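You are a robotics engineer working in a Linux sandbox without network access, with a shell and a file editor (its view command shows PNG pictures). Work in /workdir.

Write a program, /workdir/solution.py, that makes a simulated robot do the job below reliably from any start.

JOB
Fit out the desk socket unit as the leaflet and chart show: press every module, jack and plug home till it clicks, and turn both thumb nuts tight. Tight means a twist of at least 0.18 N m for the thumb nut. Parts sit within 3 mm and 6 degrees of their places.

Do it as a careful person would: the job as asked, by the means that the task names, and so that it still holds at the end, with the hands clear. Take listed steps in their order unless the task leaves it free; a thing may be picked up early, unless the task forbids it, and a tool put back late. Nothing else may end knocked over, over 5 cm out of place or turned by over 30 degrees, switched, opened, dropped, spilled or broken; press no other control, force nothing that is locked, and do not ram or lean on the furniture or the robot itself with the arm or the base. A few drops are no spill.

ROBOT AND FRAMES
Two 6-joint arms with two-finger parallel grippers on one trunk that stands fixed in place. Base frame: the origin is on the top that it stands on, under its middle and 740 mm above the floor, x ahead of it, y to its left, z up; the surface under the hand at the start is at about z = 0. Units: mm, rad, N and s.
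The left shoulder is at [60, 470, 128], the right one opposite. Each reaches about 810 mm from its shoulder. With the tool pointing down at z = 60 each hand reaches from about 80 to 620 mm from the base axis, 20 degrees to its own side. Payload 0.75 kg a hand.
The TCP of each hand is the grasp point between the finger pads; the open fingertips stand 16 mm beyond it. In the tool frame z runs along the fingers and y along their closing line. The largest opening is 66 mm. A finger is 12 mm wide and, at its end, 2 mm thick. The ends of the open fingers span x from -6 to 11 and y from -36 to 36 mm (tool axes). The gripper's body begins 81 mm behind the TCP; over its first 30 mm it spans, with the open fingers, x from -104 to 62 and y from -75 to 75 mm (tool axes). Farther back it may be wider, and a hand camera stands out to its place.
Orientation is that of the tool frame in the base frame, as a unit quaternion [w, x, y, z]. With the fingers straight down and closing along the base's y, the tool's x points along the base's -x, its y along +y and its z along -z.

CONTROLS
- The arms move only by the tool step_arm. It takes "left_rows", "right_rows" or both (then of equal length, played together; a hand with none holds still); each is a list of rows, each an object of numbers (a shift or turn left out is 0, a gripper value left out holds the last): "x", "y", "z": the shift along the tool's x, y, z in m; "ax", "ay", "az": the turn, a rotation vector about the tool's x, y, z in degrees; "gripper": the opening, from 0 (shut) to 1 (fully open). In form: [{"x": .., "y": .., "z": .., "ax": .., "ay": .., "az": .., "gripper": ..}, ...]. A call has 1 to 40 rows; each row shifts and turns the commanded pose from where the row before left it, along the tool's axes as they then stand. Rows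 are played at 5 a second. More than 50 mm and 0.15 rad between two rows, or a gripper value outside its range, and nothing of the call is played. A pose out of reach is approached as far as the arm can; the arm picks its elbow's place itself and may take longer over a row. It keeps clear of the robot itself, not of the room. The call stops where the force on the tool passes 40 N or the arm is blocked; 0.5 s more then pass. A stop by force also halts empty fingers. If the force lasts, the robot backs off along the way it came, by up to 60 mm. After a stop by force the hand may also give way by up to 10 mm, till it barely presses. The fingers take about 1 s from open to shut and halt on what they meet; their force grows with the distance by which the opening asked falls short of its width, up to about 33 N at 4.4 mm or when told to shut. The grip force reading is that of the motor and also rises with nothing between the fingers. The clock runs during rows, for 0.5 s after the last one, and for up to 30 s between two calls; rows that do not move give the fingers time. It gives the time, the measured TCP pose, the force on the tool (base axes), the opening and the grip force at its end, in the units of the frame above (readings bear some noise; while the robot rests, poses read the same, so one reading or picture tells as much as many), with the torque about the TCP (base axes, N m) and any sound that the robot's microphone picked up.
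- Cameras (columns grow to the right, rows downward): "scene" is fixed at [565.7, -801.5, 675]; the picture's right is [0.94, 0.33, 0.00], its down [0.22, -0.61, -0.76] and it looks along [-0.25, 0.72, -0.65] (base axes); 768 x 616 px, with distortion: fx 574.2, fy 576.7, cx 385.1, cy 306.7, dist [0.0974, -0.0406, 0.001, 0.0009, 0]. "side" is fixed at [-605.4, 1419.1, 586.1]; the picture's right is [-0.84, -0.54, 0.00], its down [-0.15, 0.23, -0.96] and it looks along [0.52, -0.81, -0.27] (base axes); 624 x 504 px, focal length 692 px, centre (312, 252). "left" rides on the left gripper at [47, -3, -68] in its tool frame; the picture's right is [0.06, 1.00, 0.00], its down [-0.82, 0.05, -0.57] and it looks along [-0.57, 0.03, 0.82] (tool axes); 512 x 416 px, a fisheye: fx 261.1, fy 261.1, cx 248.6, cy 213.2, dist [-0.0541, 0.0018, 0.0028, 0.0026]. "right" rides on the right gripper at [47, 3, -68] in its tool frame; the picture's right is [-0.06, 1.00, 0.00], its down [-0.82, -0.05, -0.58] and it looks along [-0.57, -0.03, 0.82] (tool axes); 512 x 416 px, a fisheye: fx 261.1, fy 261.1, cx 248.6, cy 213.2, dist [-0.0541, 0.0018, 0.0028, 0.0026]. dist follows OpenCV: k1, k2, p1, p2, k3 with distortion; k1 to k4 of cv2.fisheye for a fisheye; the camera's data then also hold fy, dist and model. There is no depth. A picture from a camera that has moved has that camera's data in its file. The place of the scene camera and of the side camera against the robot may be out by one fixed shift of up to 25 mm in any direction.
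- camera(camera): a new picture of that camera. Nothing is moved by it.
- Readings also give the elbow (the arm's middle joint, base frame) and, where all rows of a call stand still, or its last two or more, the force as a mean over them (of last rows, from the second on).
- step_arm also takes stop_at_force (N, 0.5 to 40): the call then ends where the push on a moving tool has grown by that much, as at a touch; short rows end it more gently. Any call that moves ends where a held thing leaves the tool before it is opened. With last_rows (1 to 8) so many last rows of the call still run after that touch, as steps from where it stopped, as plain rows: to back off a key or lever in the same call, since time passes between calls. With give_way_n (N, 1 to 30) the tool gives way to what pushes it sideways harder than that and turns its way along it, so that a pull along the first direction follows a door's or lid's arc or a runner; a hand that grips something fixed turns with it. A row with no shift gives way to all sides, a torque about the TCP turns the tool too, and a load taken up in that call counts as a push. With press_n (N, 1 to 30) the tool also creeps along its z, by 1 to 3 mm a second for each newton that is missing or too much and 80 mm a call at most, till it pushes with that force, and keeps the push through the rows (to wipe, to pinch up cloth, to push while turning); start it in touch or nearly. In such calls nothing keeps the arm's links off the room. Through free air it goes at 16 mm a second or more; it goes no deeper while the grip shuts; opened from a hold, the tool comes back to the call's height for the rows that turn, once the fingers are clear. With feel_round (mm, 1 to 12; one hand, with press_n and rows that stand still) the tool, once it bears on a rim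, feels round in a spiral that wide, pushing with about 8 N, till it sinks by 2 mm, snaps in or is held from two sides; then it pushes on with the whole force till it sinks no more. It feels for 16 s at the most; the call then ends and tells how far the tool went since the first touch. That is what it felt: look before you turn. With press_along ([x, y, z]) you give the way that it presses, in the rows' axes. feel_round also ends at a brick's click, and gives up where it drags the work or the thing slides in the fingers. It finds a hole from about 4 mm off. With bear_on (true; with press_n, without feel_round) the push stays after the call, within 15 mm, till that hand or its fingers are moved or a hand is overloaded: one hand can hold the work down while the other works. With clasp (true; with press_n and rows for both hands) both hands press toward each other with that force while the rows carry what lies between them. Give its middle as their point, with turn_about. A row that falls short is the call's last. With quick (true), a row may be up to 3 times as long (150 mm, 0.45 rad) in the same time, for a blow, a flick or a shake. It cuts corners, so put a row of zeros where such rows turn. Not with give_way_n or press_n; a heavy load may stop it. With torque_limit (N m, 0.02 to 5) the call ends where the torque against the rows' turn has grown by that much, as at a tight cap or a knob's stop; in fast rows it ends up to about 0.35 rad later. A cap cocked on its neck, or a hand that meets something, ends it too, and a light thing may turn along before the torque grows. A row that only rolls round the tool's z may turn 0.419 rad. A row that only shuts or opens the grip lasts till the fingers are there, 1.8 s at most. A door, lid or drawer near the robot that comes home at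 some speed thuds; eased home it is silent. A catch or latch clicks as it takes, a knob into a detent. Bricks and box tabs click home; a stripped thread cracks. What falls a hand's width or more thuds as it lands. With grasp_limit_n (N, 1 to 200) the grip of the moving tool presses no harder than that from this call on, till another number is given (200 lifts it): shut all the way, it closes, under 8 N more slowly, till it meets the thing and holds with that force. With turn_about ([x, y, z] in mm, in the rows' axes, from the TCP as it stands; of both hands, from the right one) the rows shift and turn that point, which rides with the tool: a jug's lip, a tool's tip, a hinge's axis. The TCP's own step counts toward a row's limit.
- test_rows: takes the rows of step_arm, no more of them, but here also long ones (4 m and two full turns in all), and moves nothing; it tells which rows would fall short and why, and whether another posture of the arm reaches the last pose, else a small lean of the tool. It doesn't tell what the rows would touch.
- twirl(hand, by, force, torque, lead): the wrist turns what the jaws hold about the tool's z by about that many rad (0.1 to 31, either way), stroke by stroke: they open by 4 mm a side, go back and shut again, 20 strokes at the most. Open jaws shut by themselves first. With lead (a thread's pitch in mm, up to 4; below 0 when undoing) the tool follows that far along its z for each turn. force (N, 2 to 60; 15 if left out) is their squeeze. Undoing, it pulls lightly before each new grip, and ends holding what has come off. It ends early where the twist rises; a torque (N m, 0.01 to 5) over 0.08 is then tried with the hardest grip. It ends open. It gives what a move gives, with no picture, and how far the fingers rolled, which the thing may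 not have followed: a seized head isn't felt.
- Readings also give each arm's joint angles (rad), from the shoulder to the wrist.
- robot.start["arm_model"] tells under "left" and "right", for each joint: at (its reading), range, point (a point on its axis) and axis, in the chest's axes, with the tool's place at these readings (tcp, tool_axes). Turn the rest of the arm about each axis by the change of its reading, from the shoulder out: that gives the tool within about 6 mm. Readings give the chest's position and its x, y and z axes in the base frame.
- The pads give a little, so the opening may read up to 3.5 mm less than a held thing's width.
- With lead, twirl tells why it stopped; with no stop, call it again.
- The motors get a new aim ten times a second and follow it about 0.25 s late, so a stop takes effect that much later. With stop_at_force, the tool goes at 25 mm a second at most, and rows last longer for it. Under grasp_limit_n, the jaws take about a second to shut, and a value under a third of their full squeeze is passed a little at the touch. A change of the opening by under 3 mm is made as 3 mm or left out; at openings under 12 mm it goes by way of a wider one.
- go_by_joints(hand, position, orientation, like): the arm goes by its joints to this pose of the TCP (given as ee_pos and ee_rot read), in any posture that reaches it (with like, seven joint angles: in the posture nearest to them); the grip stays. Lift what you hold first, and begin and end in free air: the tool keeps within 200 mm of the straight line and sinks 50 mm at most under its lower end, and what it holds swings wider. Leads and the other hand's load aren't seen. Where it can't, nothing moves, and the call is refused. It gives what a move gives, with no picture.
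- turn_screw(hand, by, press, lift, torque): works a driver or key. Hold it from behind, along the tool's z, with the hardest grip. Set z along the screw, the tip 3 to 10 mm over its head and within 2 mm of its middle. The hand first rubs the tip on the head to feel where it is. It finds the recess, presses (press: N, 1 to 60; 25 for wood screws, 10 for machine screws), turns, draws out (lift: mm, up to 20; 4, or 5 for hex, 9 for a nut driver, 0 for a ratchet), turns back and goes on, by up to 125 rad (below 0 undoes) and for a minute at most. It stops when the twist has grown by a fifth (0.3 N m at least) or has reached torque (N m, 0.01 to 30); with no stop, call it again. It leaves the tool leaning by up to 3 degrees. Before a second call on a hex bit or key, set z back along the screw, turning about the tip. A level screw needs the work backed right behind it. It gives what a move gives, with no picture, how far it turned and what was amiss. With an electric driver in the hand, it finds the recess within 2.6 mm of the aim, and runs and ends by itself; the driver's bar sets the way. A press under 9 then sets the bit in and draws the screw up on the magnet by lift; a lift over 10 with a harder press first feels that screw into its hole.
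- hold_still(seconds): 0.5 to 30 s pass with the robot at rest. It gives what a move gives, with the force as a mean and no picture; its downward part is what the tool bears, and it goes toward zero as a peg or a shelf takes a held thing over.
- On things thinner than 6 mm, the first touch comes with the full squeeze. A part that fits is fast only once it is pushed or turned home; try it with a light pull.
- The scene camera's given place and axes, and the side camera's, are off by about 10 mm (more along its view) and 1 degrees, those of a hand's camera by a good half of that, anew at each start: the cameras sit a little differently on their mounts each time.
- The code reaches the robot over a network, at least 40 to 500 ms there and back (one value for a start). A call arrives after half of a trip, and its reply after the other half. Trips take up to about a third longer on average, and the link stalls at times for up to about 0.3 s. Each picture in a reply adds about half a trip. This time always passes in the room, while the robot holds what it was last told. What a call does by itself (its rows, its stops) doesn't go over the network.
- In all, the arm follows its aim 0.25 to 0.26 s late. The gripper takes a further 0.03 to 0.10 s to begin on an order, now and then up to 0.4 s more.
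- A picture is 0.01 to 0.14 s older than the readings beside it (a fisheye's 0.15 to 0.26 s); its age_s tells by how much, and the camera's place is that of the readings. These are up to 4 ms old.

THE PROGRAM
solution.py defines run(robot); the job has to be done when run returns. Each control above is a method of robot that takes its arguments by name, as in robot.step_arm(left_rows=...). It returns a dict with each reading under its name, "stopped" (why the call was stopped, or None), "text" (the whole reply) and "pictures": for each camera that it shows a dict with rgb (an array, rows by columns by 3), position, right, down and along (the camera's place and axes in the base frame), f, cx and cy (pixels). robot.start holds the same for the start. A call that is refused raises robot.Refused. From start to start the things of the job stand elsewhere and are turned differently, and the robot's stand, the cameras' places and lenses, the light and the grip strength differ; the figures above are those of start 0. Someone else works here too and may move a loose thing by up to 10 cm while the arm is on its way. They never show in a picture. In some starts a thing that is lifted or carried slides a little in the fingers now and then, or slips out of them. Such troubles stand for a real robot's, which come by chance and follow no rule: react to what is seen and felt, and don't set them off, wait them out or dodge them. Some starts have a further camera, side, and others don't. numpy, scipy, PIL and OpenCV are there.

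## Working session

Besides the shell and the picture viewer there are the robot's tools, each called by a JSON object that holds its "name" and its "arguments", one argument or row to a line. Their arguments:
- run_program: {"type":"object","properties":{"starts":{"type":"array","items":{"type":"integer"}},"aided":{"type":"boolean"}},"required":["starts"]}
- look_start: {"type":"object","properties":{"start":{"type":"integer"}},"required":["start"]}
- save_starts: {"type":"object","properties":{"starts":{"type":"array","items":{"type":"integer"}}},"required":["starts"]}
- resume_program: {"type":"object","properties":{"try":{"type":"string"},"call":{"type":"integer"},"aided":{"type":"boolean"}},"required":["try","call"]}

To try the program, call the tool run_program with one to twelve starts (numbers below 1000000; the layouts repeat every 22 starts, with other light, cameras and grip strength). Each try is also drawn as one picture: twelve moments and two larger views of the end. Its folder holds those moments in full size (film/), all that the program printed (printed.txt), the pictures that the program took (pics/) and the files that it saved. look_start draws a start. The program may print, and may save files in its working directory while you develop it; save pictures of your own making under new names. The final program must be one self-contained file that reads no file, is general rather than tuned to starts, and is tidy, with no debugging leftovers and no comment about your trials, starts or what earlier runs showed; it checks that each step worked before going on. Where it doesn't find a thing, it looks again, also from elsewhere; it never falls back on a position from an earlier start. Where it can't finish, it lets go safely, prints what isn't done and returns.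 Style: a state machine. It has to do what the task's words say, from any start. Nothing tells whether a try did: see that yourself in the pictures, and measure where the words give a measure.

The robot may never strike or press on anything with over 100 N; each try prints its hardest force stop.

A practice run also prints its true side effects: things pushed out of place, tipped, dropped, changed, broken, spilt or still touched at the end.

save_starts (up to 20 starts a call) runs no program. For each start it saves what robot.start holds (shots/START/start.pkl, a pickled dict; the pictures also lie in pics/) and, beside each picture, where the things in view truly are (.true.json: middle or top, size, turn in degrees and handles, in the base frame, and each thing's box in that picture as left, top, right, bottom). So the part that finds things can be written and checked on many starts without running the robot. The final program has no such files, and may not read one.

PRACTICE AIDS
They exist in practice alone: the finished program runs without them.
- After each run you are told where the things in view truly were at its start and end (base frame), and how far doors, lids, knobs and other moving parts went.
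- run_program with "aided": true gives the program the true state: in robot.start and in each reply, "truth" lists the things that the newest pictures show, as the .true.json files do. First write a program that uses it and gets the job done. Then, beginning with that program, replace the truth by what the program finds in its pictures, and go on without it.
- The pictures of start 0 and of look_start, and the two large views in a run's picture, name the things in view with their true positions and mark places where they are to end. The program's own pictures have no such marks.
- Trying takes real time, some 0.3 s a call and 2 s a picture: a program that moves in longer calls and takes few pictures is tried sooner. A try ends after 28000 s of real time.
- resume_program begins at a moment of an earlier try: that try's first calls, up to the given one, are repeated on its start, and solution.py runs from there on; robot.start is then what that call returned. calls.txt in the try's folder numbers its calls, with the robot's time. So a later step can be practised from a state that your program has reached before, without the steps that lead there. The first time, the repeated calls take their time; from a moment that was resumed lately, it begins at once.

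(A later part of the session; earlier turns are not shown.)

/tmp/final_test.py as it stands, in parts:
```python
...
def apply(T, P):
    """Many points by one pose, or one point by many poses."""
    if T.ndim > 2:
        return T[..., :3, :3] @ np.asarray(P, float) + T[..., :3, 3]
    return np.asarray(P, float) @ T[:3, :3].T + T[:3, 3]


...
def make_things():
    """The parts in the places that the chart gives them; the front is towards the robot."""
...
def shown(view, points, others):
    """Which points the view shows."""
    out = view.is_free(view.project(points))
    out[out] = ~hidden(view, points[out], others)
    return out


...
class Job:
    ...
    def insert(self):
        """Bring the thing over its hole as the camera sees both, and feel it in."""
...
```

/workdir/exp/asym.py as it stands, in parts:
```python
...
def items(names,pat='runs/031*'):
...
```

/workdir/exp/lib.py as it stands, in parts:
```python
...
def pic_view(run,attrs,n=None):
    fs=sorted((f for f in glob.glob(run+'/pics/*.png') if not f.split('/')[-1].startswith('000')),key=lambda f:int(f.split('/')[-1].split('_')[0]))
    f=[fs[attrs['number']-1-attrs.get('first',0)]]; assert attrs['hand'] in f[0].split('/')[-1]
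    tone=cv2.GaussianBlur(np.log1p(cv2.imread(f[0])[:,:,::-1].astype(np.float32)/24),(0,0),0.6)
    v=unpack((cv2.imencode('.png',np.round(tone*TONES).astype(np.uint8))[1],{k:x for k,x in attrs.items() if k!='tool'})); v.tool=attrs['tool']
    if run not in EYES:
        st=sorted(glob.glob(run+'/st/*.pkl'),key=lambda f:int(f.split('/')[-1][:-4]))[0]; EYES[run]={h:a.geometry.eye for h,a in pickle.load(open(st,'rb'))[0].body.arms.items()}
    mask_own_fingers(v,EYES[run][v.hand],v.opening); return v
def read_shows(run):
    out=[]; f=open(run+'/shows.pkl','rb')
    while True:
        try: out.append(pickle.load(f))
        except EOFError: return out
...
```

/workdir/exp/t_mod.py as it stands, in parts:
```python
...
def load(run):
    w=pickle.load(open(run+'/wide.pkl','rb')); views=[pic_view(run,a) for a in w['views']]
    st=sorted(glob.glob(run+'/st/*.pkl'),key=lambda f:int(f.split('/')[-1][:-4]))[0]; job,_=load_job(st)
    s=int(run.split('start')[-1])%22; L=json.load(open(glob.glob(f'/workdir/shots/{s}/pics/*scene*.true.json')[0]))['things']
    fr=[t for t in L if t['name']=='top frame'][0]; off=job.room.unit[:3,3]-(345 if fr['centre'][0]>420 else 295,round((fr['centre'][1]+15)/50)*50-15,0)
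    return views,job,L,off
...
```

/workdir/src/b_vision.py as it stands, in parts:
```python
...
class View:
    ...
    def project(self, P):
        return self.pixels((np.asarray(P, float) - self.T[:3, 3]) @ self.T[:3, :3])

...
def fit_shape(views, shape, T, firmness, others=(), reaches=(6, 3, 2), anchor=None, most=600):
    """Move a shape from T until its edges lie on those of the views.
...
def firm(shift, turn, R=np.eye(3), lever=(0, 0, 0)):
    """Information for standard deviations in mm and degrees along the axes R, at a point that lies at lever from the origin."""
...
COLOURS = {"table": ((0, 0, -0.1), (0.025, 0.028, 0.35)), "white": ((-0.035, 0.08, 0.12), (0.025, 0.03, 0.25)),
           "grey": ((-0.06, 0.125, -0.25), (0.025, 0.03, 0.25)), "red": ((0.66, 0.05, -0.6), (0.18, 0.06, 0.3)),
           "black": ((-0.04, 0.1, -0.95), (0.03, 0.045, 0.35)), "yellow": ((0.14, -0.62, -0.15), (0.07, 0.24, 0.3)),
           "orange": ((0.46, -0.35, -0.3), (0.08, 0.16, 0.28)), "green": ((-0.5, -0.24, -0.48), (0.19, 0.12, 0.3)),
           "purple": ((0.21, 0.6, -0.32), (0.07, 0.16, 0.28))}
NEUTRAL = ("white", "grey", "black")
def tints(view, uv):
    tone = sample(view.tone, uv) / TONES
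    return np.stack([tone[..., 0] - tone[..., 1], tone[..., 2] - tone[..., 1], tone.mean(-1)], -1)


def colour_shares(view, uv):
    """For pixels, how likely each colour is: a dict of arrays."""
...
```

View /workdir/v/a.png

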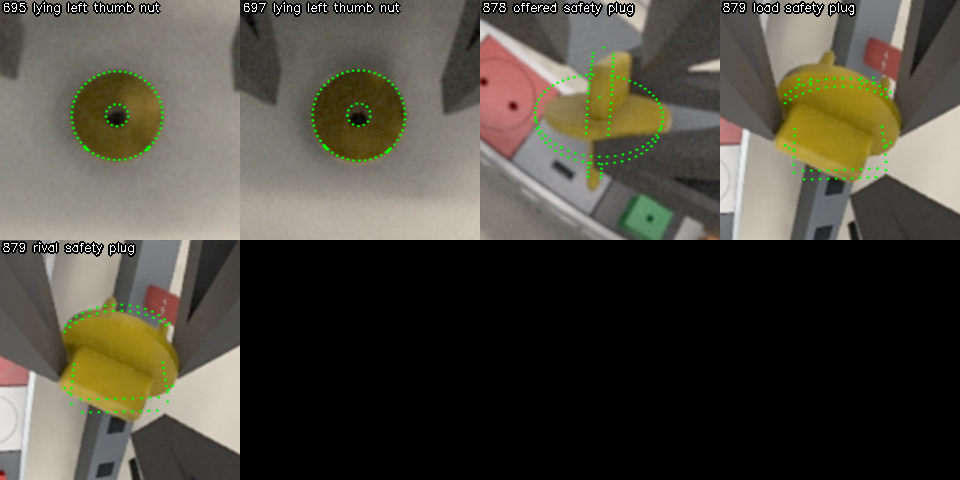

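```bash
cd /workdir && cat > exp/t_tint.py <<'E'
import sys; sys.path.insert(0,'/workdir/exp')
from lib import *
th={t.name:t for t in make_things()}; R={}
for run in sorted(glob.glob('/workdir/runs/03[14]*')):
    for s in read_shows(run):
        t=th[s['name']]
        if s['tag'] in('lying','seated','load') and t.colour and t.colour not in NEUTRAL and t.kind is not MODULE:
            try: v=pic_view(run,s['view'])
            except Exception: continue
            if v.table is None: continue
            f=fit_shape([v],t.shape,s['T'],firm(0.7,0.2),[],reaches=(3,),most=200)
            p=apply(s['T'],t.shape.inner); p=p[shown(v,p,[])]
            if f.score>0.55 and len(p)>10:
                uv=v.project(p); R.setdefault((t.colour,t.name.split()[-1]),[]).append(np.r_[np.median(tints(v,uv)-v.table,0),colour_shares(v,uv)[t.colour].mean()])
pickle.dump(R,open('/tmp/tint.pkl','wb'))
for k,a in R.items():
    a=np.array(a); print(k,len(a),COLOURS[k[0]],'\n   ',*[np.percentile(a[:,i],(2,16,50,84,98)).round(2) for i in range(4)])
E
python exp/t_tint.py; sed -n 1,30p src/b_vision.py | head -5; grep -n "def best_starts" -A32 src/b_vision.py; grep -n "^def firm" -A12 src/b_vision.py
```

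```text
('green', 'jack') 388 ((-0.5, -0.24, -0.48), (0.19, 0.12, 0.3)) 
    [-0.73 -0.69 -0.64 -0.49 -0.35] [-0.35 -0.32 -0.3  -0.22 -0.14] [-1.23 -1.06 -0.88 -0.74 -0.49] [0.8  0.89 0.95 0.98 0.99]
('orange', 'jack') 303 ((0.46, -0.35, -0.3), (0.08, 0.16, 0.28)) 
    [0.36 0.4  0.44 0.48 0.52] [-0.63 -0.43 -0.34 -0.26 -0.18] [-1.11 -0.96 -0.78 -0.6  -0.38] [0.48 0.61 0.69 0.95 0.99]
('purple', 'jack') 445 ((0.21, 0.6, -0.32), (0.07, 0.16, 0.28)) 
    [0.11 0.17 0.21 0.23 0.28] [0.41 0.53 0.62 0.66 0.71] [-1.2  -1.   -0.78 -0.62 -0.38] [0.49 0.68 0.76 0.92 0.99]
('yellow', 'jack') 311 ((0.14, -0.62, -0.15), (0.07, 0.24, 0.3)) 
    [0.1  0.11 0.12 0.14 0.15] [-1.06 -0.79 -0.64 -0.55 -0.39] [-1.1  -0.89 -0.71 -0.52 -0.27] [0.49 0.61 0.69 0.96 1.  ]
('yellow', 'nut') 282 ((0.14, -0.62, -0.15), (0.07, 0.24, 0.3)) 
    [0.1  0.11 0.14 0.17 0.19] [-0.72 -0.64 -0.58 -0.51 -0.4 ] [-1.39 -1.16 -0.93 -0.56 -0.04] [0.18 0.46 0.74 0.83 0.9 ]
('yellow', 'plug') 82 ((0.14, -0.62, -0.15), (0.07, 0.24, 0.3)) 
    [0.1  0.12 0.13 0.15 0.18] [-1.21 -0.89 -0.67 -0.56 -0.46] [-1.03 -0.92 -0.68 -0.45 -0.36] [0.56 0.7  0.89 0.98 0.99]
('red', 'stick') 379 ((0.66, 0.05, -0.6), (0.18, 0.06, 0.3)) 
    [0.47 0.53 0.64 0.7  0.76] [-0.05  0.01  0.05  0.09  0.1 ] [-1.04 -0.93 -0.85 -0.72 -0.6 ] [0.68 0.96 0.98 0.99 0.99]


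# ---------------------------------------------------------------- pictures

TONES = 100
360:def best_starts(views, shape, poses, shifts, count, others=(), most=70, apart=4.0):
361-    """The few poses, unlike each other, that the scans of the given ones rate best."""
362-    rated = []
363-    for T in poses:
364-        scores = scan(views, shape, T, shifts, others, most)
365-        rated += [(scores[i], shifted(T, shifts[i])) for i in np.argsort(-scores)[:1 + len(shifts) // 100]]
366-    starts = []
367-    for _, T in sorted(rated, key=lambda r: -r[0]):
368-        if len(starts) < count and all(shape.apart(T, S) > apart for S in starts):
369-            starts.append(T)
370-    return starts
371-
372-
373-def best_fit(views, shape, starts, firmness, others=(), **options):
374-    return max((fit_shape(views, shape, T, firmness, others, **options) for T in starts), key=lambda fit: fit.score)
375-
376-
377-def turned(T, point, degrees):
378-    """T turned about the upright through a point, by each of some angles."""
379-    return pose(point, rot_z(rad(degrees))) @ pose(-np.asarray(point)) @ T
380-
381-
382-# ---------------------------------------------------------------- colours
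383-
384-# Red less green, blue less green and brightness, in logarithmic tones against the table's: each a mean and a spread.
385-COLOURS = {"table": ((0, 0, -0.1), (0.025, 0.028, 0.35)), "white": ((-0.035, 0.08, 0.12), (0.025, 0.03, 0.25)),
386-           "grey": ((-0.06, 0.125, -0.25), (0.025, 0.03, 0.25)), "red": ((0.66, 0.05, -0.6), (0.18, 0.06, 0.3)),
387-           "black": ((-0.04, 0.1, -0.95), (0.03, 0.045, 0.35)), "yellow": ((0.14, -0.62, -0.15), (0.07, 0.24, 0.3)),
388-           "orange": ((0.46, -0.35, -0.3), (0.08, 0.16, 0.28)), "green": ((-0.5, -0.24, -0.48), (0.19, 0.12, 0.3)),
389-           "purple": ((0.21, 0.6, -0.32), (0.07, 0.16, 0.28))}
390-NEUTRAL = ("white", "grey", "black")
391-
392-
312:def firm(shift, turn, R=np.eye(3), lever=(0, 0, 0)):
313-    """Information for standard deviations in mm and degrees along the axes R, at a point that lies at lever from the origin."""
314-    sd = np.r_[np.broadcast_to(shift, 3), np.radians(np.broadcast_to(turn, 3))]
315-    carry = np.eye(6)
316-    carry[:3, 3:] = np.cross(np.eye(3), lever).T
317-    carry = np.kron(np.eye(2), R.T) @ carry
318-    return carry.T @ np.diag(1 / sd ** 2) @ carry
319-
320-
321-# ---------------------------------------------------------------- searching for a shape
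322-
323-def edge_maps(view):
324-    """For eight directions, how much of an edge runs that way near each pixel of the picture at half size."""
```

```bash
cd /workdir && ls -la runs/*/log.pkl | head -20; python - <<'E'
import pickle,glob
f=sorted(glob.glob('/workdir/runs/*/log.pkl'))[2]; L=pickle.load(open(f,'rb')); print(f,type(L),len(L)); 
for e in L[3:6]: print(str(e)[:900])
E
head -5 runs/034_start1/calls.txt; ls runs/034_start1/pics | head -4; cat runs/034_start1/pics/00[1-9]_left.json | head -c 700
```

```text
-rw-r--r-- 1 agent agent 18061440 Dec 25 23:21 runs/004_start0/log.pkl
-rw-r--r-- 1 agent agent 17652924 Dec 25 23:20 runs/004_start10/log.pkl
-rw-r--r-- 1 agent agent 42112318 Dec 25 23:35 runs/005_start0/log.pkl
-rw-r--r-- 1 agent agent 43092976 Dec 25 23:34 runs/005_start22/log.pkl
-rw-r--r-- 1 agent agent 30654074 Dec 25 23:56 runs/008_start0/log.pkl
-rw-r--r-- 1 agent agent   134670 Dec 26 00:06 runs/009_start0/log.pkl
-rw-r--r-- 1 agent agent   134670 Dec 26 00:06 runs/009_start1/log.pkl
-rw-r--r-- 1 agent agent   134670 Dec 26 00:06 runs/009_start10/log.pkl
/workdir/runs/005_start0/log.pkl <class 'list'> 272
{'kind': 'go', 'h': 'left', 'cmd': array([[-1.73648178e-01,  9.84807753e-01, -4.25415532e-17,
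         3.30000000e+02],
       [ 9.84807753e-01,  1.73648178e-01,  5.82807407e-17,
         1.25000000e+02],
       [ 8.44293468e-17, -4.50879578e-17, -1.00000000e+00,
         1.50000000e+02],
       [ 0.00000000e+00,  0.00000000e+00,  0.00000000e+00,
         1.00000000e+00]]), 'res': {'stopped': None, 'text': "t: 11.1\nleft_ee_pos: [330.6, 123.8, 146.9]\nleft_ee_rot: [-0.003, 0.641, 0.767, 0.003]\nleft_ft_force: [1.9, -2.1, 1.4]\nleft_mean force: [2.21, -2.7, 0.72]\nleft_torque: [0.06, 0.05, 0.0]\nleft_width: 65.9\nleft_finger_force: 0.1\nleft_joint angles: [0.909, 0.3, 0.0, 1.44, -0.003, 1.41, -0.483]\nleft_elbow: [149.1, 355.0, 397.2]\nright_ee_pos: [297.1, -399.8, 246.3]\nright_ee_rot: [-0.005, 0.001, 1.0, 0.004]\nright_ft_force: [1.9, 0.7, 0.0]\nright_mean force: [1.43, 0.81, 0.65]\nrig
{'kind': 'pic', 'h': 'left', 'tag': 'cal', 'pic': {'position': array([319.5, 167.7, 216.8]), 'right': array([0.9719, 0.2356, 0.0014]), 'down': array([ 0.1931, -0.7999,  0.5681]), 'along': array([ 0.1349, -0.5518, -0.8229]), 'f': 261.1, 'cx': 248.6, 'cy': 213.2, 'fy': 261.1, 'dist': array([-0.0541,  0.0018,  0.0028,  0.0026]), 'model': 'fisheye', 'age_s': 0.218, 'rgb': array([137,  80,  78, ...,  66,  96, 130], shape=(344006,), dtype=uint8)}, 'res': {'stopped': None, 'text': "t: 11.1\nleft_ee_pos: [330.6, 123.8, 146.9]\nleft_ee_rot: [-0.003, 0.641, 0.767, 0.003]\nleft_ft_force: [1.9, -2.1, 1.4]\nleft_mean force: [2.21, -2.7, 0.72]\nleft_torque: [0.06, 0.05, 0.0]\nleft_width: 65.9\nleft_finger_force: 0.1\nleft_joint angles: [0.909, 0.3, 0.0, 1.44, -0.003, 1.41, -0.483]\nleft_elbow: [149.1, 355.0, 397.2]\nright_ee_pos: [297.1, -399.8, 246.3]\nright_ee_rot: [-0.005, 0.001, 1.0, 0.004]\nright
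{'kind': 'go', 'h': 'left', 'cmd': array([[-6.33022222e-01, -7.66044443e-01, -1.11618897e-01,
         3.30000000e+02],
       [-7.54406507e-01,  6.42787610e-01, -1.33022222e-01,
         1.05000000e+02],
       [ 1.73648178e-01,  6.55283161e-17, -9.84807753e-01,
         1.50000000e+02],
       [ 0.00000000e+00,  0.00000000e+00,  0.00000000e+00,
         1.00000000e+00]]), 'res': {'stopped': None, 'text': "t: 17.2\nleft_ee_pos: [327.9, 106.9, 150.3]\nleft_ee_rot: [-0.077, -0.417, 0.905, -0.034]\nleft_ft_force: [-1.7, 2.2, -1.0]\nleft_mean force: [-2.45, 2.98, -0.65]\nleft_torque: [0.07, 0.02, -0.01]\nleft_width: 65.9\nleft_finger_force: 0.1\nleft_joint angles: [0.86, 0.314, 0.0, 1.417, 0.171, 1.389, 1.695]\nleft_elbow: [157.1, 356.9, 394.8]\nright_ee_pos: [296.9, -399.9, 246.1]\nright_ee_rot: [-0.005, 0.001, 1.0, 0.004]\nright_ft_force: [0.8, -0.1, 0.7]\nright_mean force: [1.46, 0.49, 0
1 1.3 s go_by_joints
2 2.4 s go_by_joints
3 6.1 s step_arm
4 8.4 s step_arm
5 8.8 s camera
000_left.json
000_left.png
000_right.json
000_right.png
{"position": [221.7, 69.7, 269.5], "right": [-0.0593, 0.9982, 0.0035], "down": [0.816, 0.0463, 0.5761], "along": [0.5749, 0.037, -0.8173], "f": 261.1, "cx": 248.6, "cy": 213.2, "fy": 261.1, "dist": [-0.0541, 0.0018, 0.0028, 0.0026], "model": "fisheye", "age_s": 0.238}{"position": [359.8, 158.7, 220.6], "right": [0.8523, -0.5079, -0.1249], "down": [-0.4333, -0.8195, 0.3751], "along": [-0.2929, -0.2656, -0.9185], "f": 261.1, "cx": 248.6, "cy": 213.2, "fy": 261.1, "dist": [-0.0541, 0.0018, 0.0028, 0.0026], "model": "fisheye", "age_s": 0.253}
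```

```bash
cd /workdir && ls && wc -l src/*.py
```

```text
build.py
exp
lg
old
pics
runs
shots
solution.py
src
src_v1
start0
util.py
v
     6 src/0_head.py
   108 src/a_geom.py
   405 src/b_vision.py
   153 src/c_arm.py
   221 src/d_things.py
   107 src/e_parts.py
   198 src/e_rcontrol.py
   118 src/f_room.py
   140 src/g_move.py
   248 src/h_find.py
   228 src/h_survey.py
   232 src/i_plan.py
   623 src/k_job.py
  2787 total
```

```bash
cd /workdir && cat src/0_head.py src/a_geom.py src/c_arm.py src/e_rcontrol.py
```

```text
"""Fits out the desk socket unit: modules, jacks, top frame, thumb nuts, safety plug and charger, dongles.

The hands' cameras first look at the unit from several postures, which tells how the arms' readings err, and then at the
whole table, where each part is found by its colour and edges. A planner picks for each part the hand, the grasp and any
hand-over or regrasp that brings it upright over its seat; it is felt into the hole, pushed till it clicks and then looked at.
Job, at the end of the file, is the state machine."""
import collections
import contextlib
import enum
import itertools
import math
import re

import cv2
import numpy as np
from scipy.spatial.transform import Rotation

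HANDS = ("left", "right")
EX, EY, EZ = np.eye(3)
norm = np.linalg.norm
rad = np.radians


# ---------------------------------------------------------------- poses (4 x 4, millimetres; also stacks of them)

def rot(axis, angle):
    R = np.zeros(np.shape(angle) + (3, 3))
    i, j = (axis + 1) % 3, (axis + 2) % 3
    R[..., axis, axis] = 1
    R[..., i, i] = R[..., j, j] = np.cos(angle)
    R[..., j, i] = np.sin(angle)
    R[..., i, j] = -R[..., j, i]
    return R


def rot_x(angle):
    return rot(0, angle)


def rot_y(angle):
    return rot(1, angle)


def rot_z(angle):
    return rot(2, angle)


def exp_rot(v):
    return cv2.Rodrigues(np.asarray(v, float))[0]


def log_rot(R):
    axis = np.array([R[2, 1] - R[1, 2], R[0, 2] - R[2, 0], R[1, 0] - R[0, 1]]) / 2
    cosine = (np.trace(R) - 1) / 2
    if cosine < -0.999:
        return cv2.Rodrigues(np.ascontiguousarray(R))[0].ravel()
    return unit(axis) * math.atan2(norm(axis), cosine)


def pose(p=(0, 0, 0), R=np.eye(3)):
    T = np.zeros(np.broadcast_shapes(np.shape(p)[:-1], R.shape[:-2]) + (4, 4))
    T[..., :3, :3], T[..., :3, 3], T[..., 3, 3] = R, p, 1
    return T


def inv(T):
    R = np.swapaxes(T[..., :3, :3], -1, -2)
    return pose(-(R @ T[..., :3, 3:])[..., 0], R)


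def apply(T, P):
    """Many points by one pose, or one point by many poses."""
    if T.ndim > 2:
        return T[..., :3, :3] @ np.asarray(P, float) + T[..., :3, 3]
    return np.asarray(P, float) @ T[:3, :3].T + T[:3, 3]


def shifted(T, d):
    return pose(T[..., :3, 3] + d, T[..., :3, :3])


def lifted(T, height):
    return shifted(T, EZ * height)


def backed(T, distance):
    return T @ pose((0, 0, -distance))


def nudged(T, x):
    """T shifted by x[:3] and turned about its own origin by x[3:], both in the outer axes."""
    return pose(T[:3, 3] + x[:3], exp_rot(x[3:]) @ T[:3, :3])


def difference(A, B):
    """The nudge that takes B to A."""
    return np.r_[A[:3, 3] - B[:3, 3], log_rot(A[:3, :3] @ B[:3, :3].T)]


def unit(v):
    v = np.asarray(v, float)
    return v / (norm(v, axis=-1, keepdims=True) + 1e-12)


def angle_to(direction, axis):
    """Degrees between unit vectors and an axis."""
    return np.degrees(np.arccos(np.clip(direction @ axis, -1, 1)))


def circle_steps(degrees):
    return rad(np.arange(0, 360, degrees))


DOWN = np.diag([-1.0, 1.0, -1.0])


# ---------------------------------------------------------------- the arms' geometry and its errors

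SIDE = {"left": 1, "right": -1}
UPPER, FOREARM, WRIST = np.array([60.0, 0, 300]), 300.0, 199.75
JOINT_LOW = np.array([-1.12, -1.70, 0.40, -2.95, 0.22, -3.0])
JOINT_HIGH = np.array([1.32, 1.17, 2.65, 2.95, 2.10, 3.0])
USUAL = np.array([0.6, 0.3, 1.3, 0, 1.5, 0])
ERROR_SD = np.r_[np.radians([1.0, 1.0, 1.0, 2.0, 2.0, 2.0]), np.radians([0.01, 0.1, 0.15, 0.4, 0.5, 1.0]), np.radians([0.2] * 6),
                 [4, 4, 4], np.radians([0.5] * 3), [3, 3, 3], np.radians([0.45] * 3)]


def shoulder(hand):
    return np.array([60.0, 470.0 * SIDE[hand], 128.0])


def links(hand, q):
    """The poses of the upper arm, the forearm and the tool, for an arm without errors."""
    s, q = -SIDE[hand], np.moveaxis(q, -1, 0)
    upper = pose(shoulder(hand), rot_z(s * q[0]) @ rot_y(q[1]))
    forearm = upper @ pose(UPPER, rot_y(q[2]) @ rot_z(s * q[3]))
    return upper, forearm, forearm @ pose(EZ * FOREARM, rot_y(q[4])) @ pose(EZ * WRIST, rot_z(s * q[5]))


def forward(hand, q):
    return links(hand, q)[2]


def chain(hand, q):
    """A point on each joint's axis, the axes, and the tool's pose."""
    s, (upper, forearm, T) = -SIDE[hand], links(hand, q)
    foot, elbow, wrist = upper[:3, 3], forearm[:3, 3], T[:3, 3] - WRIST * T[:3, 2]
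    return (np.array([foot, foot, elbow, wrist, wrist, wrist]),
            np.array([s * EZ, upper[:3, 1], upper[:3, 1], s * forearm[:3, 2], forearm[:3, 1], s * T[:3, 2]]), T)


def backward(hand, T):
    """The joint angles (elbow up, wrist bent down) for tool poses; NaN where out of reach."""
    s = -SIDE[hand]
    w = T[..., :3, 3] - T[..., :3, 2] * WRIST - shoulder(hand)
    upper, offset = math.hypot(UPPER[0], UPPER[2]), math.atan2(UPPER[0], UPPER[2])
    c = ((w * w).sum(-1) - upper ** 2 - FOREARM ** 2) / (2 * upper * FOREARM)
    bend, swing = np.arccos(np.where(np.abs(c) > 1, np.nan, c)), np.arctan2(w[..., 1], w[..., 0])
    lean = np.arctan2(norm(w[..., :2], axis=-1), w[..., 2]) - np.arctan2(FOREARM * np.sin(bend), upper + FOREARM * c)
    M = rot_y(-lean - bend) @ rot_z(-swing) @ T[..., :3, :3]
    return np.stack([s * swing, lean - offset, bend + offset, s * np.arctan2(M[..., 1, 2], M[..., 0, 2]),
                     np.arccos(np.clip(M[..., 2, 2], -1, 1)), s * np.arctan2(M[..., 2, 1], -M[..., 2, 0])], -1)


def strain(q):
    """A cost for joints near their ends; infinite beyond them."""
    room = np.nan_to_num(np.minimum(q - JOINT_LOW, JOINT_HIGH - q), nan=-1)
    cost = 3 * np.exp(-np.maximum(room, 0) / (0.03, 0.05, 0.06, 0.1, 0.1, 0.08)).sum(-1)
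    return np.where(room.min(-1) > 0, cost + 0.1 * np.nan_to_num(q[..., 3]) ** 2, np.inf)


def weight_torques(points, axes, T):
    """Roughly what the arm's own weight asks of each joint, in N m."""
    centres = np.array([0.3 * points[1] + 0.7 * points[2], 0.45 * points[2] + 0.55 * points[3], apply(T, (-10, 0, -110))])
    loads = np.array([0.8, 1.0, 0.9]) * 9.81e-3 * (np.arange(6)[:, None] <= (1, 2, 5))
    levers = (loads[:, :, None] * (centres - points[:, None])).sum(1)
    return levers[:, 0] * axes[:, 1] - levers[:, 1] * axes[:, 0]


class Geometry:
    """Where an arm's camera and fingers truly are at given joint readings.

    The errors are each joint's offset, sag and scale, the stand's shift and turn, and those of the camera's mount.
    eye is the camera's pose against the fingers, as the camera itself sees them."""

    def __init__(self, hand, mount):
        self.hand, self.given_mount, self.eye = hand, mount, mount
        self.set_errors(np.zeros(len(ERROR_SD)))

    def set_errors(self, x):
        self.errors = x
        self.stand = nudged(pose(shoulder(self.hand)), x[18:24]) @ pose(-shoulder(self.hand))
        self.mount = nudged(self.given_mount, x[24:30])
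        self.fingers = self.mount @ inv(self.eye)

    def joint_error(self, q):
        x = self.errors
        return x[:6] + x[6:12] * weight_torques(*chain(self.hand, q)) + x[12:18] * (q - USUAL)

    def tool(self, q):
        return self.stand @ forward(self.hand, q + self.joint_error(q)) @ self.fingers

    def rough_links(self, q):
        upper, forearm, T = links(self.hand, q + self.errors[:6] + self.errors[12:18] * (q - USUAL))
        return self.stand @ upper, self.stand @ forearm, self.stand @ T @ self.fingers

    def rough_joints(self, T):
        q = backward(self.hand, inv(self.stand) @ T @ inv(self.fingers)) - self.errors[:6]
        return q - self.errors[12:18] * (q - USUAL)

    def joints(self, T):
        """The readings that put the tool at T; NaN where out of reach."""
        q = backward(self.hand, inv(self.stand) @ T @ inv(self.fingers))
        return q - self.joint_error(q - self.joint_error(q - self.errors[:6]))

    def slopes(self, q, about):
        """The tool's pose, and how each error nudges a thing that rides with the camera at the point about."""
        load = weight_torques(*chain(self.hand, q))
        points, axes, T = chain(self.hand, q + self.joint_error(q))
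        points, axes, T = apply(self.stand, points), axes @ self.stand[:3, :3].T, self.stand @ T

        def turning(axes, points):
            return np.vstack([np.cross(axes, about - points).T, axes.T])

        joints, tool_axes = turning(axes, points), T[:3, :3].T
        return T, np.hstack([joints, joints * load, joints * (q - USUAL), np.eye(6)[:, :3], turning(np.eye(3), points[0]),
                             np.vstack([tool_axes.T, np.zeros((3, 3))]), turning(tool_axes, (T @ self.mount)[:3, 3])])


def loosened(information, lever, shift, turn):
    """The information on a pose that remains if the camera, at lever from it, is unsure by shift (mm) and turn (degrees)."""
    spread = np.linalg.inv(firm(shift, turn, lever=lever))
    return np.linalg.inv(np.linalg.inv(information + 1e-6 * np.eye(6)) + spread)


class Calibration:
    """Learns the errors of both arms, and at first the unit's place, from views of the unit."""

    def __init__(self, geometries, unit_pose):
        self.geometries, self.unit, self.unit_free = geometries, unit_pose, True
        self.sightings = {hand: [] for hand in HANDS}

    def add(self, view, fit):
        information = loosened(fit.information * 0.25, view.T[:3, 3] - fit.T[:3, 3], 0.2, 0.06)
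        kept = self.sightings[view.hand]
        kept.append((view.q, inv(view.T) @ fit.T, information))
        if len(kept) > 50:
            del kept[12]

    def solve(self, rounds=1):
        n = len(ERROR_SD)
        for _ in range(rounds):
            H = np.diag(np.r_[1 / ERROR_SD ** 2, 1 / ERROR_SD ** 2, np.full(3, 1e-4 if self.unit_free else 1e12)])
            g = -H @ np.r_[self.geometries["left"].errors, self.geometries["right"].errors, 0, 0, 0]
            for k, hand in enumerate(HANDS):
                geometry, own = self.geometries[hand], np.r_[k * n:k * n + n, 2 * n:2 * n + 3]
                for q, seen, information in self.sightings[hand]:
                    T, J = geometry.slopes(q, self.unit[:3, 3])
                    J = np.c_[J, -np.eye(6)[:, (0, 1, 5)]]
                    r = difference(self.unit, T @ geometry.mount @ seen)
                    trust = 1 / (1 + r @ information @ r / 40)
                    H[np.ix_(own, own)] += J.T @ information @ J * trust
                    g[own] += J.T @ information @ r * trust
            step = np.linalg.solve(H, g)
            for k, hand in enumerate(HANDS):
                self.geometries[hand].set_errors(self.geometries[hand].errors + step[k * n:k * n + n])
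            self.unit = nudged(self.unit, np.r_[step[-3:-1], 0, 0, 0, step[-1]])


# ---------------------------------------------------------------- moving the arms

class Trouble(Exception):
    """A step did not go as it should."""


def friction(hand, q):
    """How far each joint hangs from its command, and how far it trails it when it moves (rad)."""
    load = weight_torques(*chain(hand, q))[1]
    return np.array([0, 1 + 2 * load, 7, 0, 0, 0]) / 1000, np.array([2.3, 4.5 + 0.8 * abs(load), 7.3, 2, 2, 1.5]) / 1000


STIFFNESS = np.array([60, 265, 227, 40, 60, 10.0])
EMPTY = 1.8


class Arm:
    """One arm: its readings, the command that it is believed to hold, and its load with its pose in the tool's axes."""

    def __init__(self, hand, start):
        self.hand = hand
        self.offset, self.offset_sums = np.zeros(6), (np.eye(6) * 0.02, np.zeros(6))
        self.read(start)
        self.geometry = Geometry(hand, inv(forward(hand, self.q)) @ View(start["pictures"][hand]).T)
        self.command, self.bias, self.lean = self.q.copy(), np.zeros((2, 6)), np.zeros(6)
        self.hold(None, None, 0.0)

    def hold(self, load, grasp, width):
        """Note a new, well known hold. A later view that doubts it by no more than the leeway is not believed."""
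        self.load, self.held_width, self.doubt, self.leeway = load, width, 0.0, 0.06
        self.grasp = self.known_grasp = self.seeming_grasp = grasp

    def read(self, reply):
        angles = np.delete(reply[self.hand + "_joint angles"], 2)
        self.reading = pose(reply[self.hand + "_ee_pos"], forward(self.hand, angles)[:3, :3])
        self.q = backward(self.hand, shifted(self.reading, self.offset[:3] + self.reading[:3, :3] @ self.offset[3:]))
        self.width, self.squeeze = reply[self.hand + "_width"], reply[self.hand + "_finger_force"]
        self.force, self.torque = np.array(reply[self.hand + "_ft_force"]), np.array(reply[self.hand + "_torque"])

    def read_picture(self, view):
        """Take the finer pose that comes with a picture, and learn how the plain readings differ from it."""
        T = view.T @ inv(self.geometry.given_mount)
        self.q = backward(self.hand, T)
        A, gap = np.c_[np.eye(3), T[:3, :3]], T[:3, 3] - self.reading[:3, 3]
        if norm(gap - A @ self.offset) < 4:
            self.offset_sums = self.offset_sums[0] + A.T @ A, self.offset_sums[1] + A.T @ gap
            self.offset = np.linalg.solve(*self.offset_sums)

    @property
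    def tool(self):
        return self.geometry.tool(self.q)

    def joints(self, T):
        q = self.geometry.joints(T)
        if np.isnan(q).any():
            raise Trouble("a pose is out of reach")
        return q

    def line(self, A, B, step=10.0):
        """Joint angles along the straight way between two tool poses."""
        d = difference(B, A)
        n = max(1, math.ceil(max(norm(d[:3]) / step, norm(d[3:]) / (step * 0.006))))
        return [self.joints(nudged(A, d * i / n)) for i in range(1, n + 1)]

    def through(self, stops):
        """Joint angles, closely spaced, from here through the stops."""
        way = [self.q]
        for stop in stops:
            way += list(np.linspace(way[-1], stop, 2 + int(np.abs((stop - way[-1]) * (1, 1, 1, 0.5, 0.5, 0.3)).max() / 0.025))[1:])
        return np.array(way)

    def paced(self, way, gaps):
        """One set of joint angles a row along a way: slower at both ends and where the gaps to other things are small."""
        T = forward(self.hand, way)
        lengths = np.maximum(norm(np.diff(T[:, :3, 3], axis=0), axis=1) / 38, norm(np.diff(T[:, :3, :3], axis=0), axis=(1, 2)) / 0.18)
        along = np.r_[0, np.cumsum(lengths / np.clip(np.minimum(gaps[1:], gaps[:-1]) / 24, 0.25, 1) + 1e-6)]
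        steps = np.r_[0.6, np.ones(max(0, math.ceil(along[-1] - 1.45))), 0.6, 0.25]
        marks = np.cumsum(steps) / steps.sum() * along[-1]
        return list(np.array([np.interp(marks, along, column) for column in way.T]).T)

    def commands(self, way):
        """The commands that make the joints follow a way despite their friction, ending with that friction relaxed."""
        self.lean, last, out = np.zeros(6), self.q, []
        for q in way:
            self.lean = np.clip(self.lean + (q - last) / 0.0015, -1, 1)
            hang, trail = friction(self.hand, q)
            out.append(q - hang + self.bias.mean(0) + (trail + (self.bias[1] - self.bias[0]) / 2) * self.lean)
            last = q
        return out + [out[-1], last - hang + self.bias.mean(0)]

    def learn(self, goal):
        """After a slow move: note by how much each joint misses its goal when it comes from this side, and less so from the other."""
        self.bias += (goal - self.q) * (0.8 + 0.2 * np.outer((-1, 1), self.lean))

    def bearing(self, point, force):
        """The command that makes the soft joints, from where they are, bear on a point with a force (N)."""
        points, axes, _ = chain(self.hand, self.q)
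        return self.q - friction(self.hand, self.q)[0] + self.bias.mean(0) + np.cross(axes, point - points) @ force / 1000 / STIFFNESS

    def rows(self, commands):
        """Rows of step_arm that lead through the commands; a step too long for one row is split."""
        rows, here = [], forward(self.hand, self.command)
        for command in commands:
            goal = forward(self.hand, command)
            d = difference(goal, here)
            n = max(1, math.ceil(norm(d[:3]) / 49), math.ceil(norm(d[3:]) / 0.148))
            for _ in range(n):
                then = nudged(here, d / n)
                step = inv(here) @ then
                rows.append(dict(zip(("x", "y", "z", "ax", "ay", "az"),
                                     np.r_[step[:3, 3] / 1000, np.degrees(log_rot(step[:3, :3]))].tolist())))
                here = then
        self.command = commands[-1] if commands else self.command
        return rows


class Body:
    """The robot's calls, with both arms' readings kept up to date."""

    def __init__(self, robot):
        self.robot = robot
        self.arms = {hand: Arm(hand, robot.start) for hand in HANDS}
        self.text, self.stopped, self.sounds, self.pictures = "", None, [], 0
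        for arm in self.arms.values():
            self.relax(arm)

    def call(self, name, **arguments):
        try:
            reply = getattr(self.robot, name)(**arguments)
        except self.robot.Refused as refusal:
            log("REFUSED", name, refusal)
            raise Trouble(f"the robot refused: {refusal}") from None
        for arm in self.arms.values():
            arm.read(reply)
        self.text, self.stopped = self.text + reply["text"], reply["stopped"]
        self.sounds += re.findall(r"snap|pop|click", " ".join(re.findall(r"heard:(.*)", reply["text"])))

    def relax(self, arm):
        """Command an arm to stay just where it is, so that it presses on nothing and its command is known again."""
        arm.command, arm.bias, stopped = arm.q - friction(arm.hand, arm.q)[0], np.zeros((2, 6)), self.stopped
        T = forward(arm.hand, arm.command)
        with contextlib.suppress(Trouble):
            self.call("go_by_joints", hand=arm.hand, position=(apply(T, -arm.offset[3:]) - arm.offset[:3]).tolist(),
                      orientation=np.roll(Rotation.from_matrix(T[:3, :3]).as_quat(), 1).tolist(), like=np.insert(arm.q, 2, 0).tolist())
        self.stopped = stopped

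    def play(self, commands, widths=None, **options):
        """Play each arm's commands together. Returns whether all ran to their end."""
        rows = {arm: arm.rows(own) for arm, own in commands.items()}
        count = max(map(len, rows.values()))
        for arm, own in rows.items():
            own += [{"x": 0.0} for _ in range(count - len(own))]
            if widths and arm in widths:
                own[0]["gripper"] = min(1.0, widths[arm] / OPENING)
        self.text = ""
        for i in range(0, count, 40):
            self.call("step_arm", **{arm.hand + "_rows": own[i:i + 40] for arm, own in rows.items()}, **options)
            whole = not self.stopped and "out of reach" not in self.text
            if not whole or "press_n" in options:
                for arm in rows:
                    self.relax(arm)
            if any(arm.load and arm.width < EMPTY for arm in self.arms.values()):
                raise Trouble("a thing left the fingers")
            if not whole:
                return False
        return True

    def follow(self, ways, widths=None, slow=True):
        """Follow ways through free air. Where the arms come to rest after a slow move tells of their friction."""
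        if not self.play({arm: arm.commands(way) for arm, way in ways.items()}, widths):
            raise Trouble(f"a move was cut short: {self.stopped or 'out of reach'}")
        for arm, way in ways.items():
            log("   off", arm.hand[0], (forward(arm.hand, arm.q) - forward(arm.hand, way[-1]))[:3, 3], arm=arm, way=way, slow=slow)
            if slow:
                arm.learn(way[-1])
            else:
                arm.bias[:] = 0

    def roll(self, arm, angle, step, **options):
        """Turn the hand about its own axis. Returns whether it went all the way."""
        count = math.ceil(abs(angle) / step)
        self.call("step_arm", **{arm.hand + "_rows": [{"az": math.degrees(angle / count)}] * count}, **options)
        arm.command = arm.command - np.eye(6)[5] * SIDE[arm.hand] * angle
        if self.stopped:
            self.relax(arm)
        return not self.stopped

    def look(self, arm):
        view = View(self.robot.camera(camera=arm.hand)["pictures"][arm.hand])
        geometry, self.pictures = arm.geometry, self.pictures + 1
        arm.read_picture(view)
        view.number, view.hand, view.q, view.opening, view.tool = self.pictures, arm.hand, arm.q, arm.width, arm.tool
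        view.T = view.tool @ geometry.eye
        view.unmasked = view.free.copy()
        mask_own_fingers(view, geometry.eye, arm.width)
        return view
```

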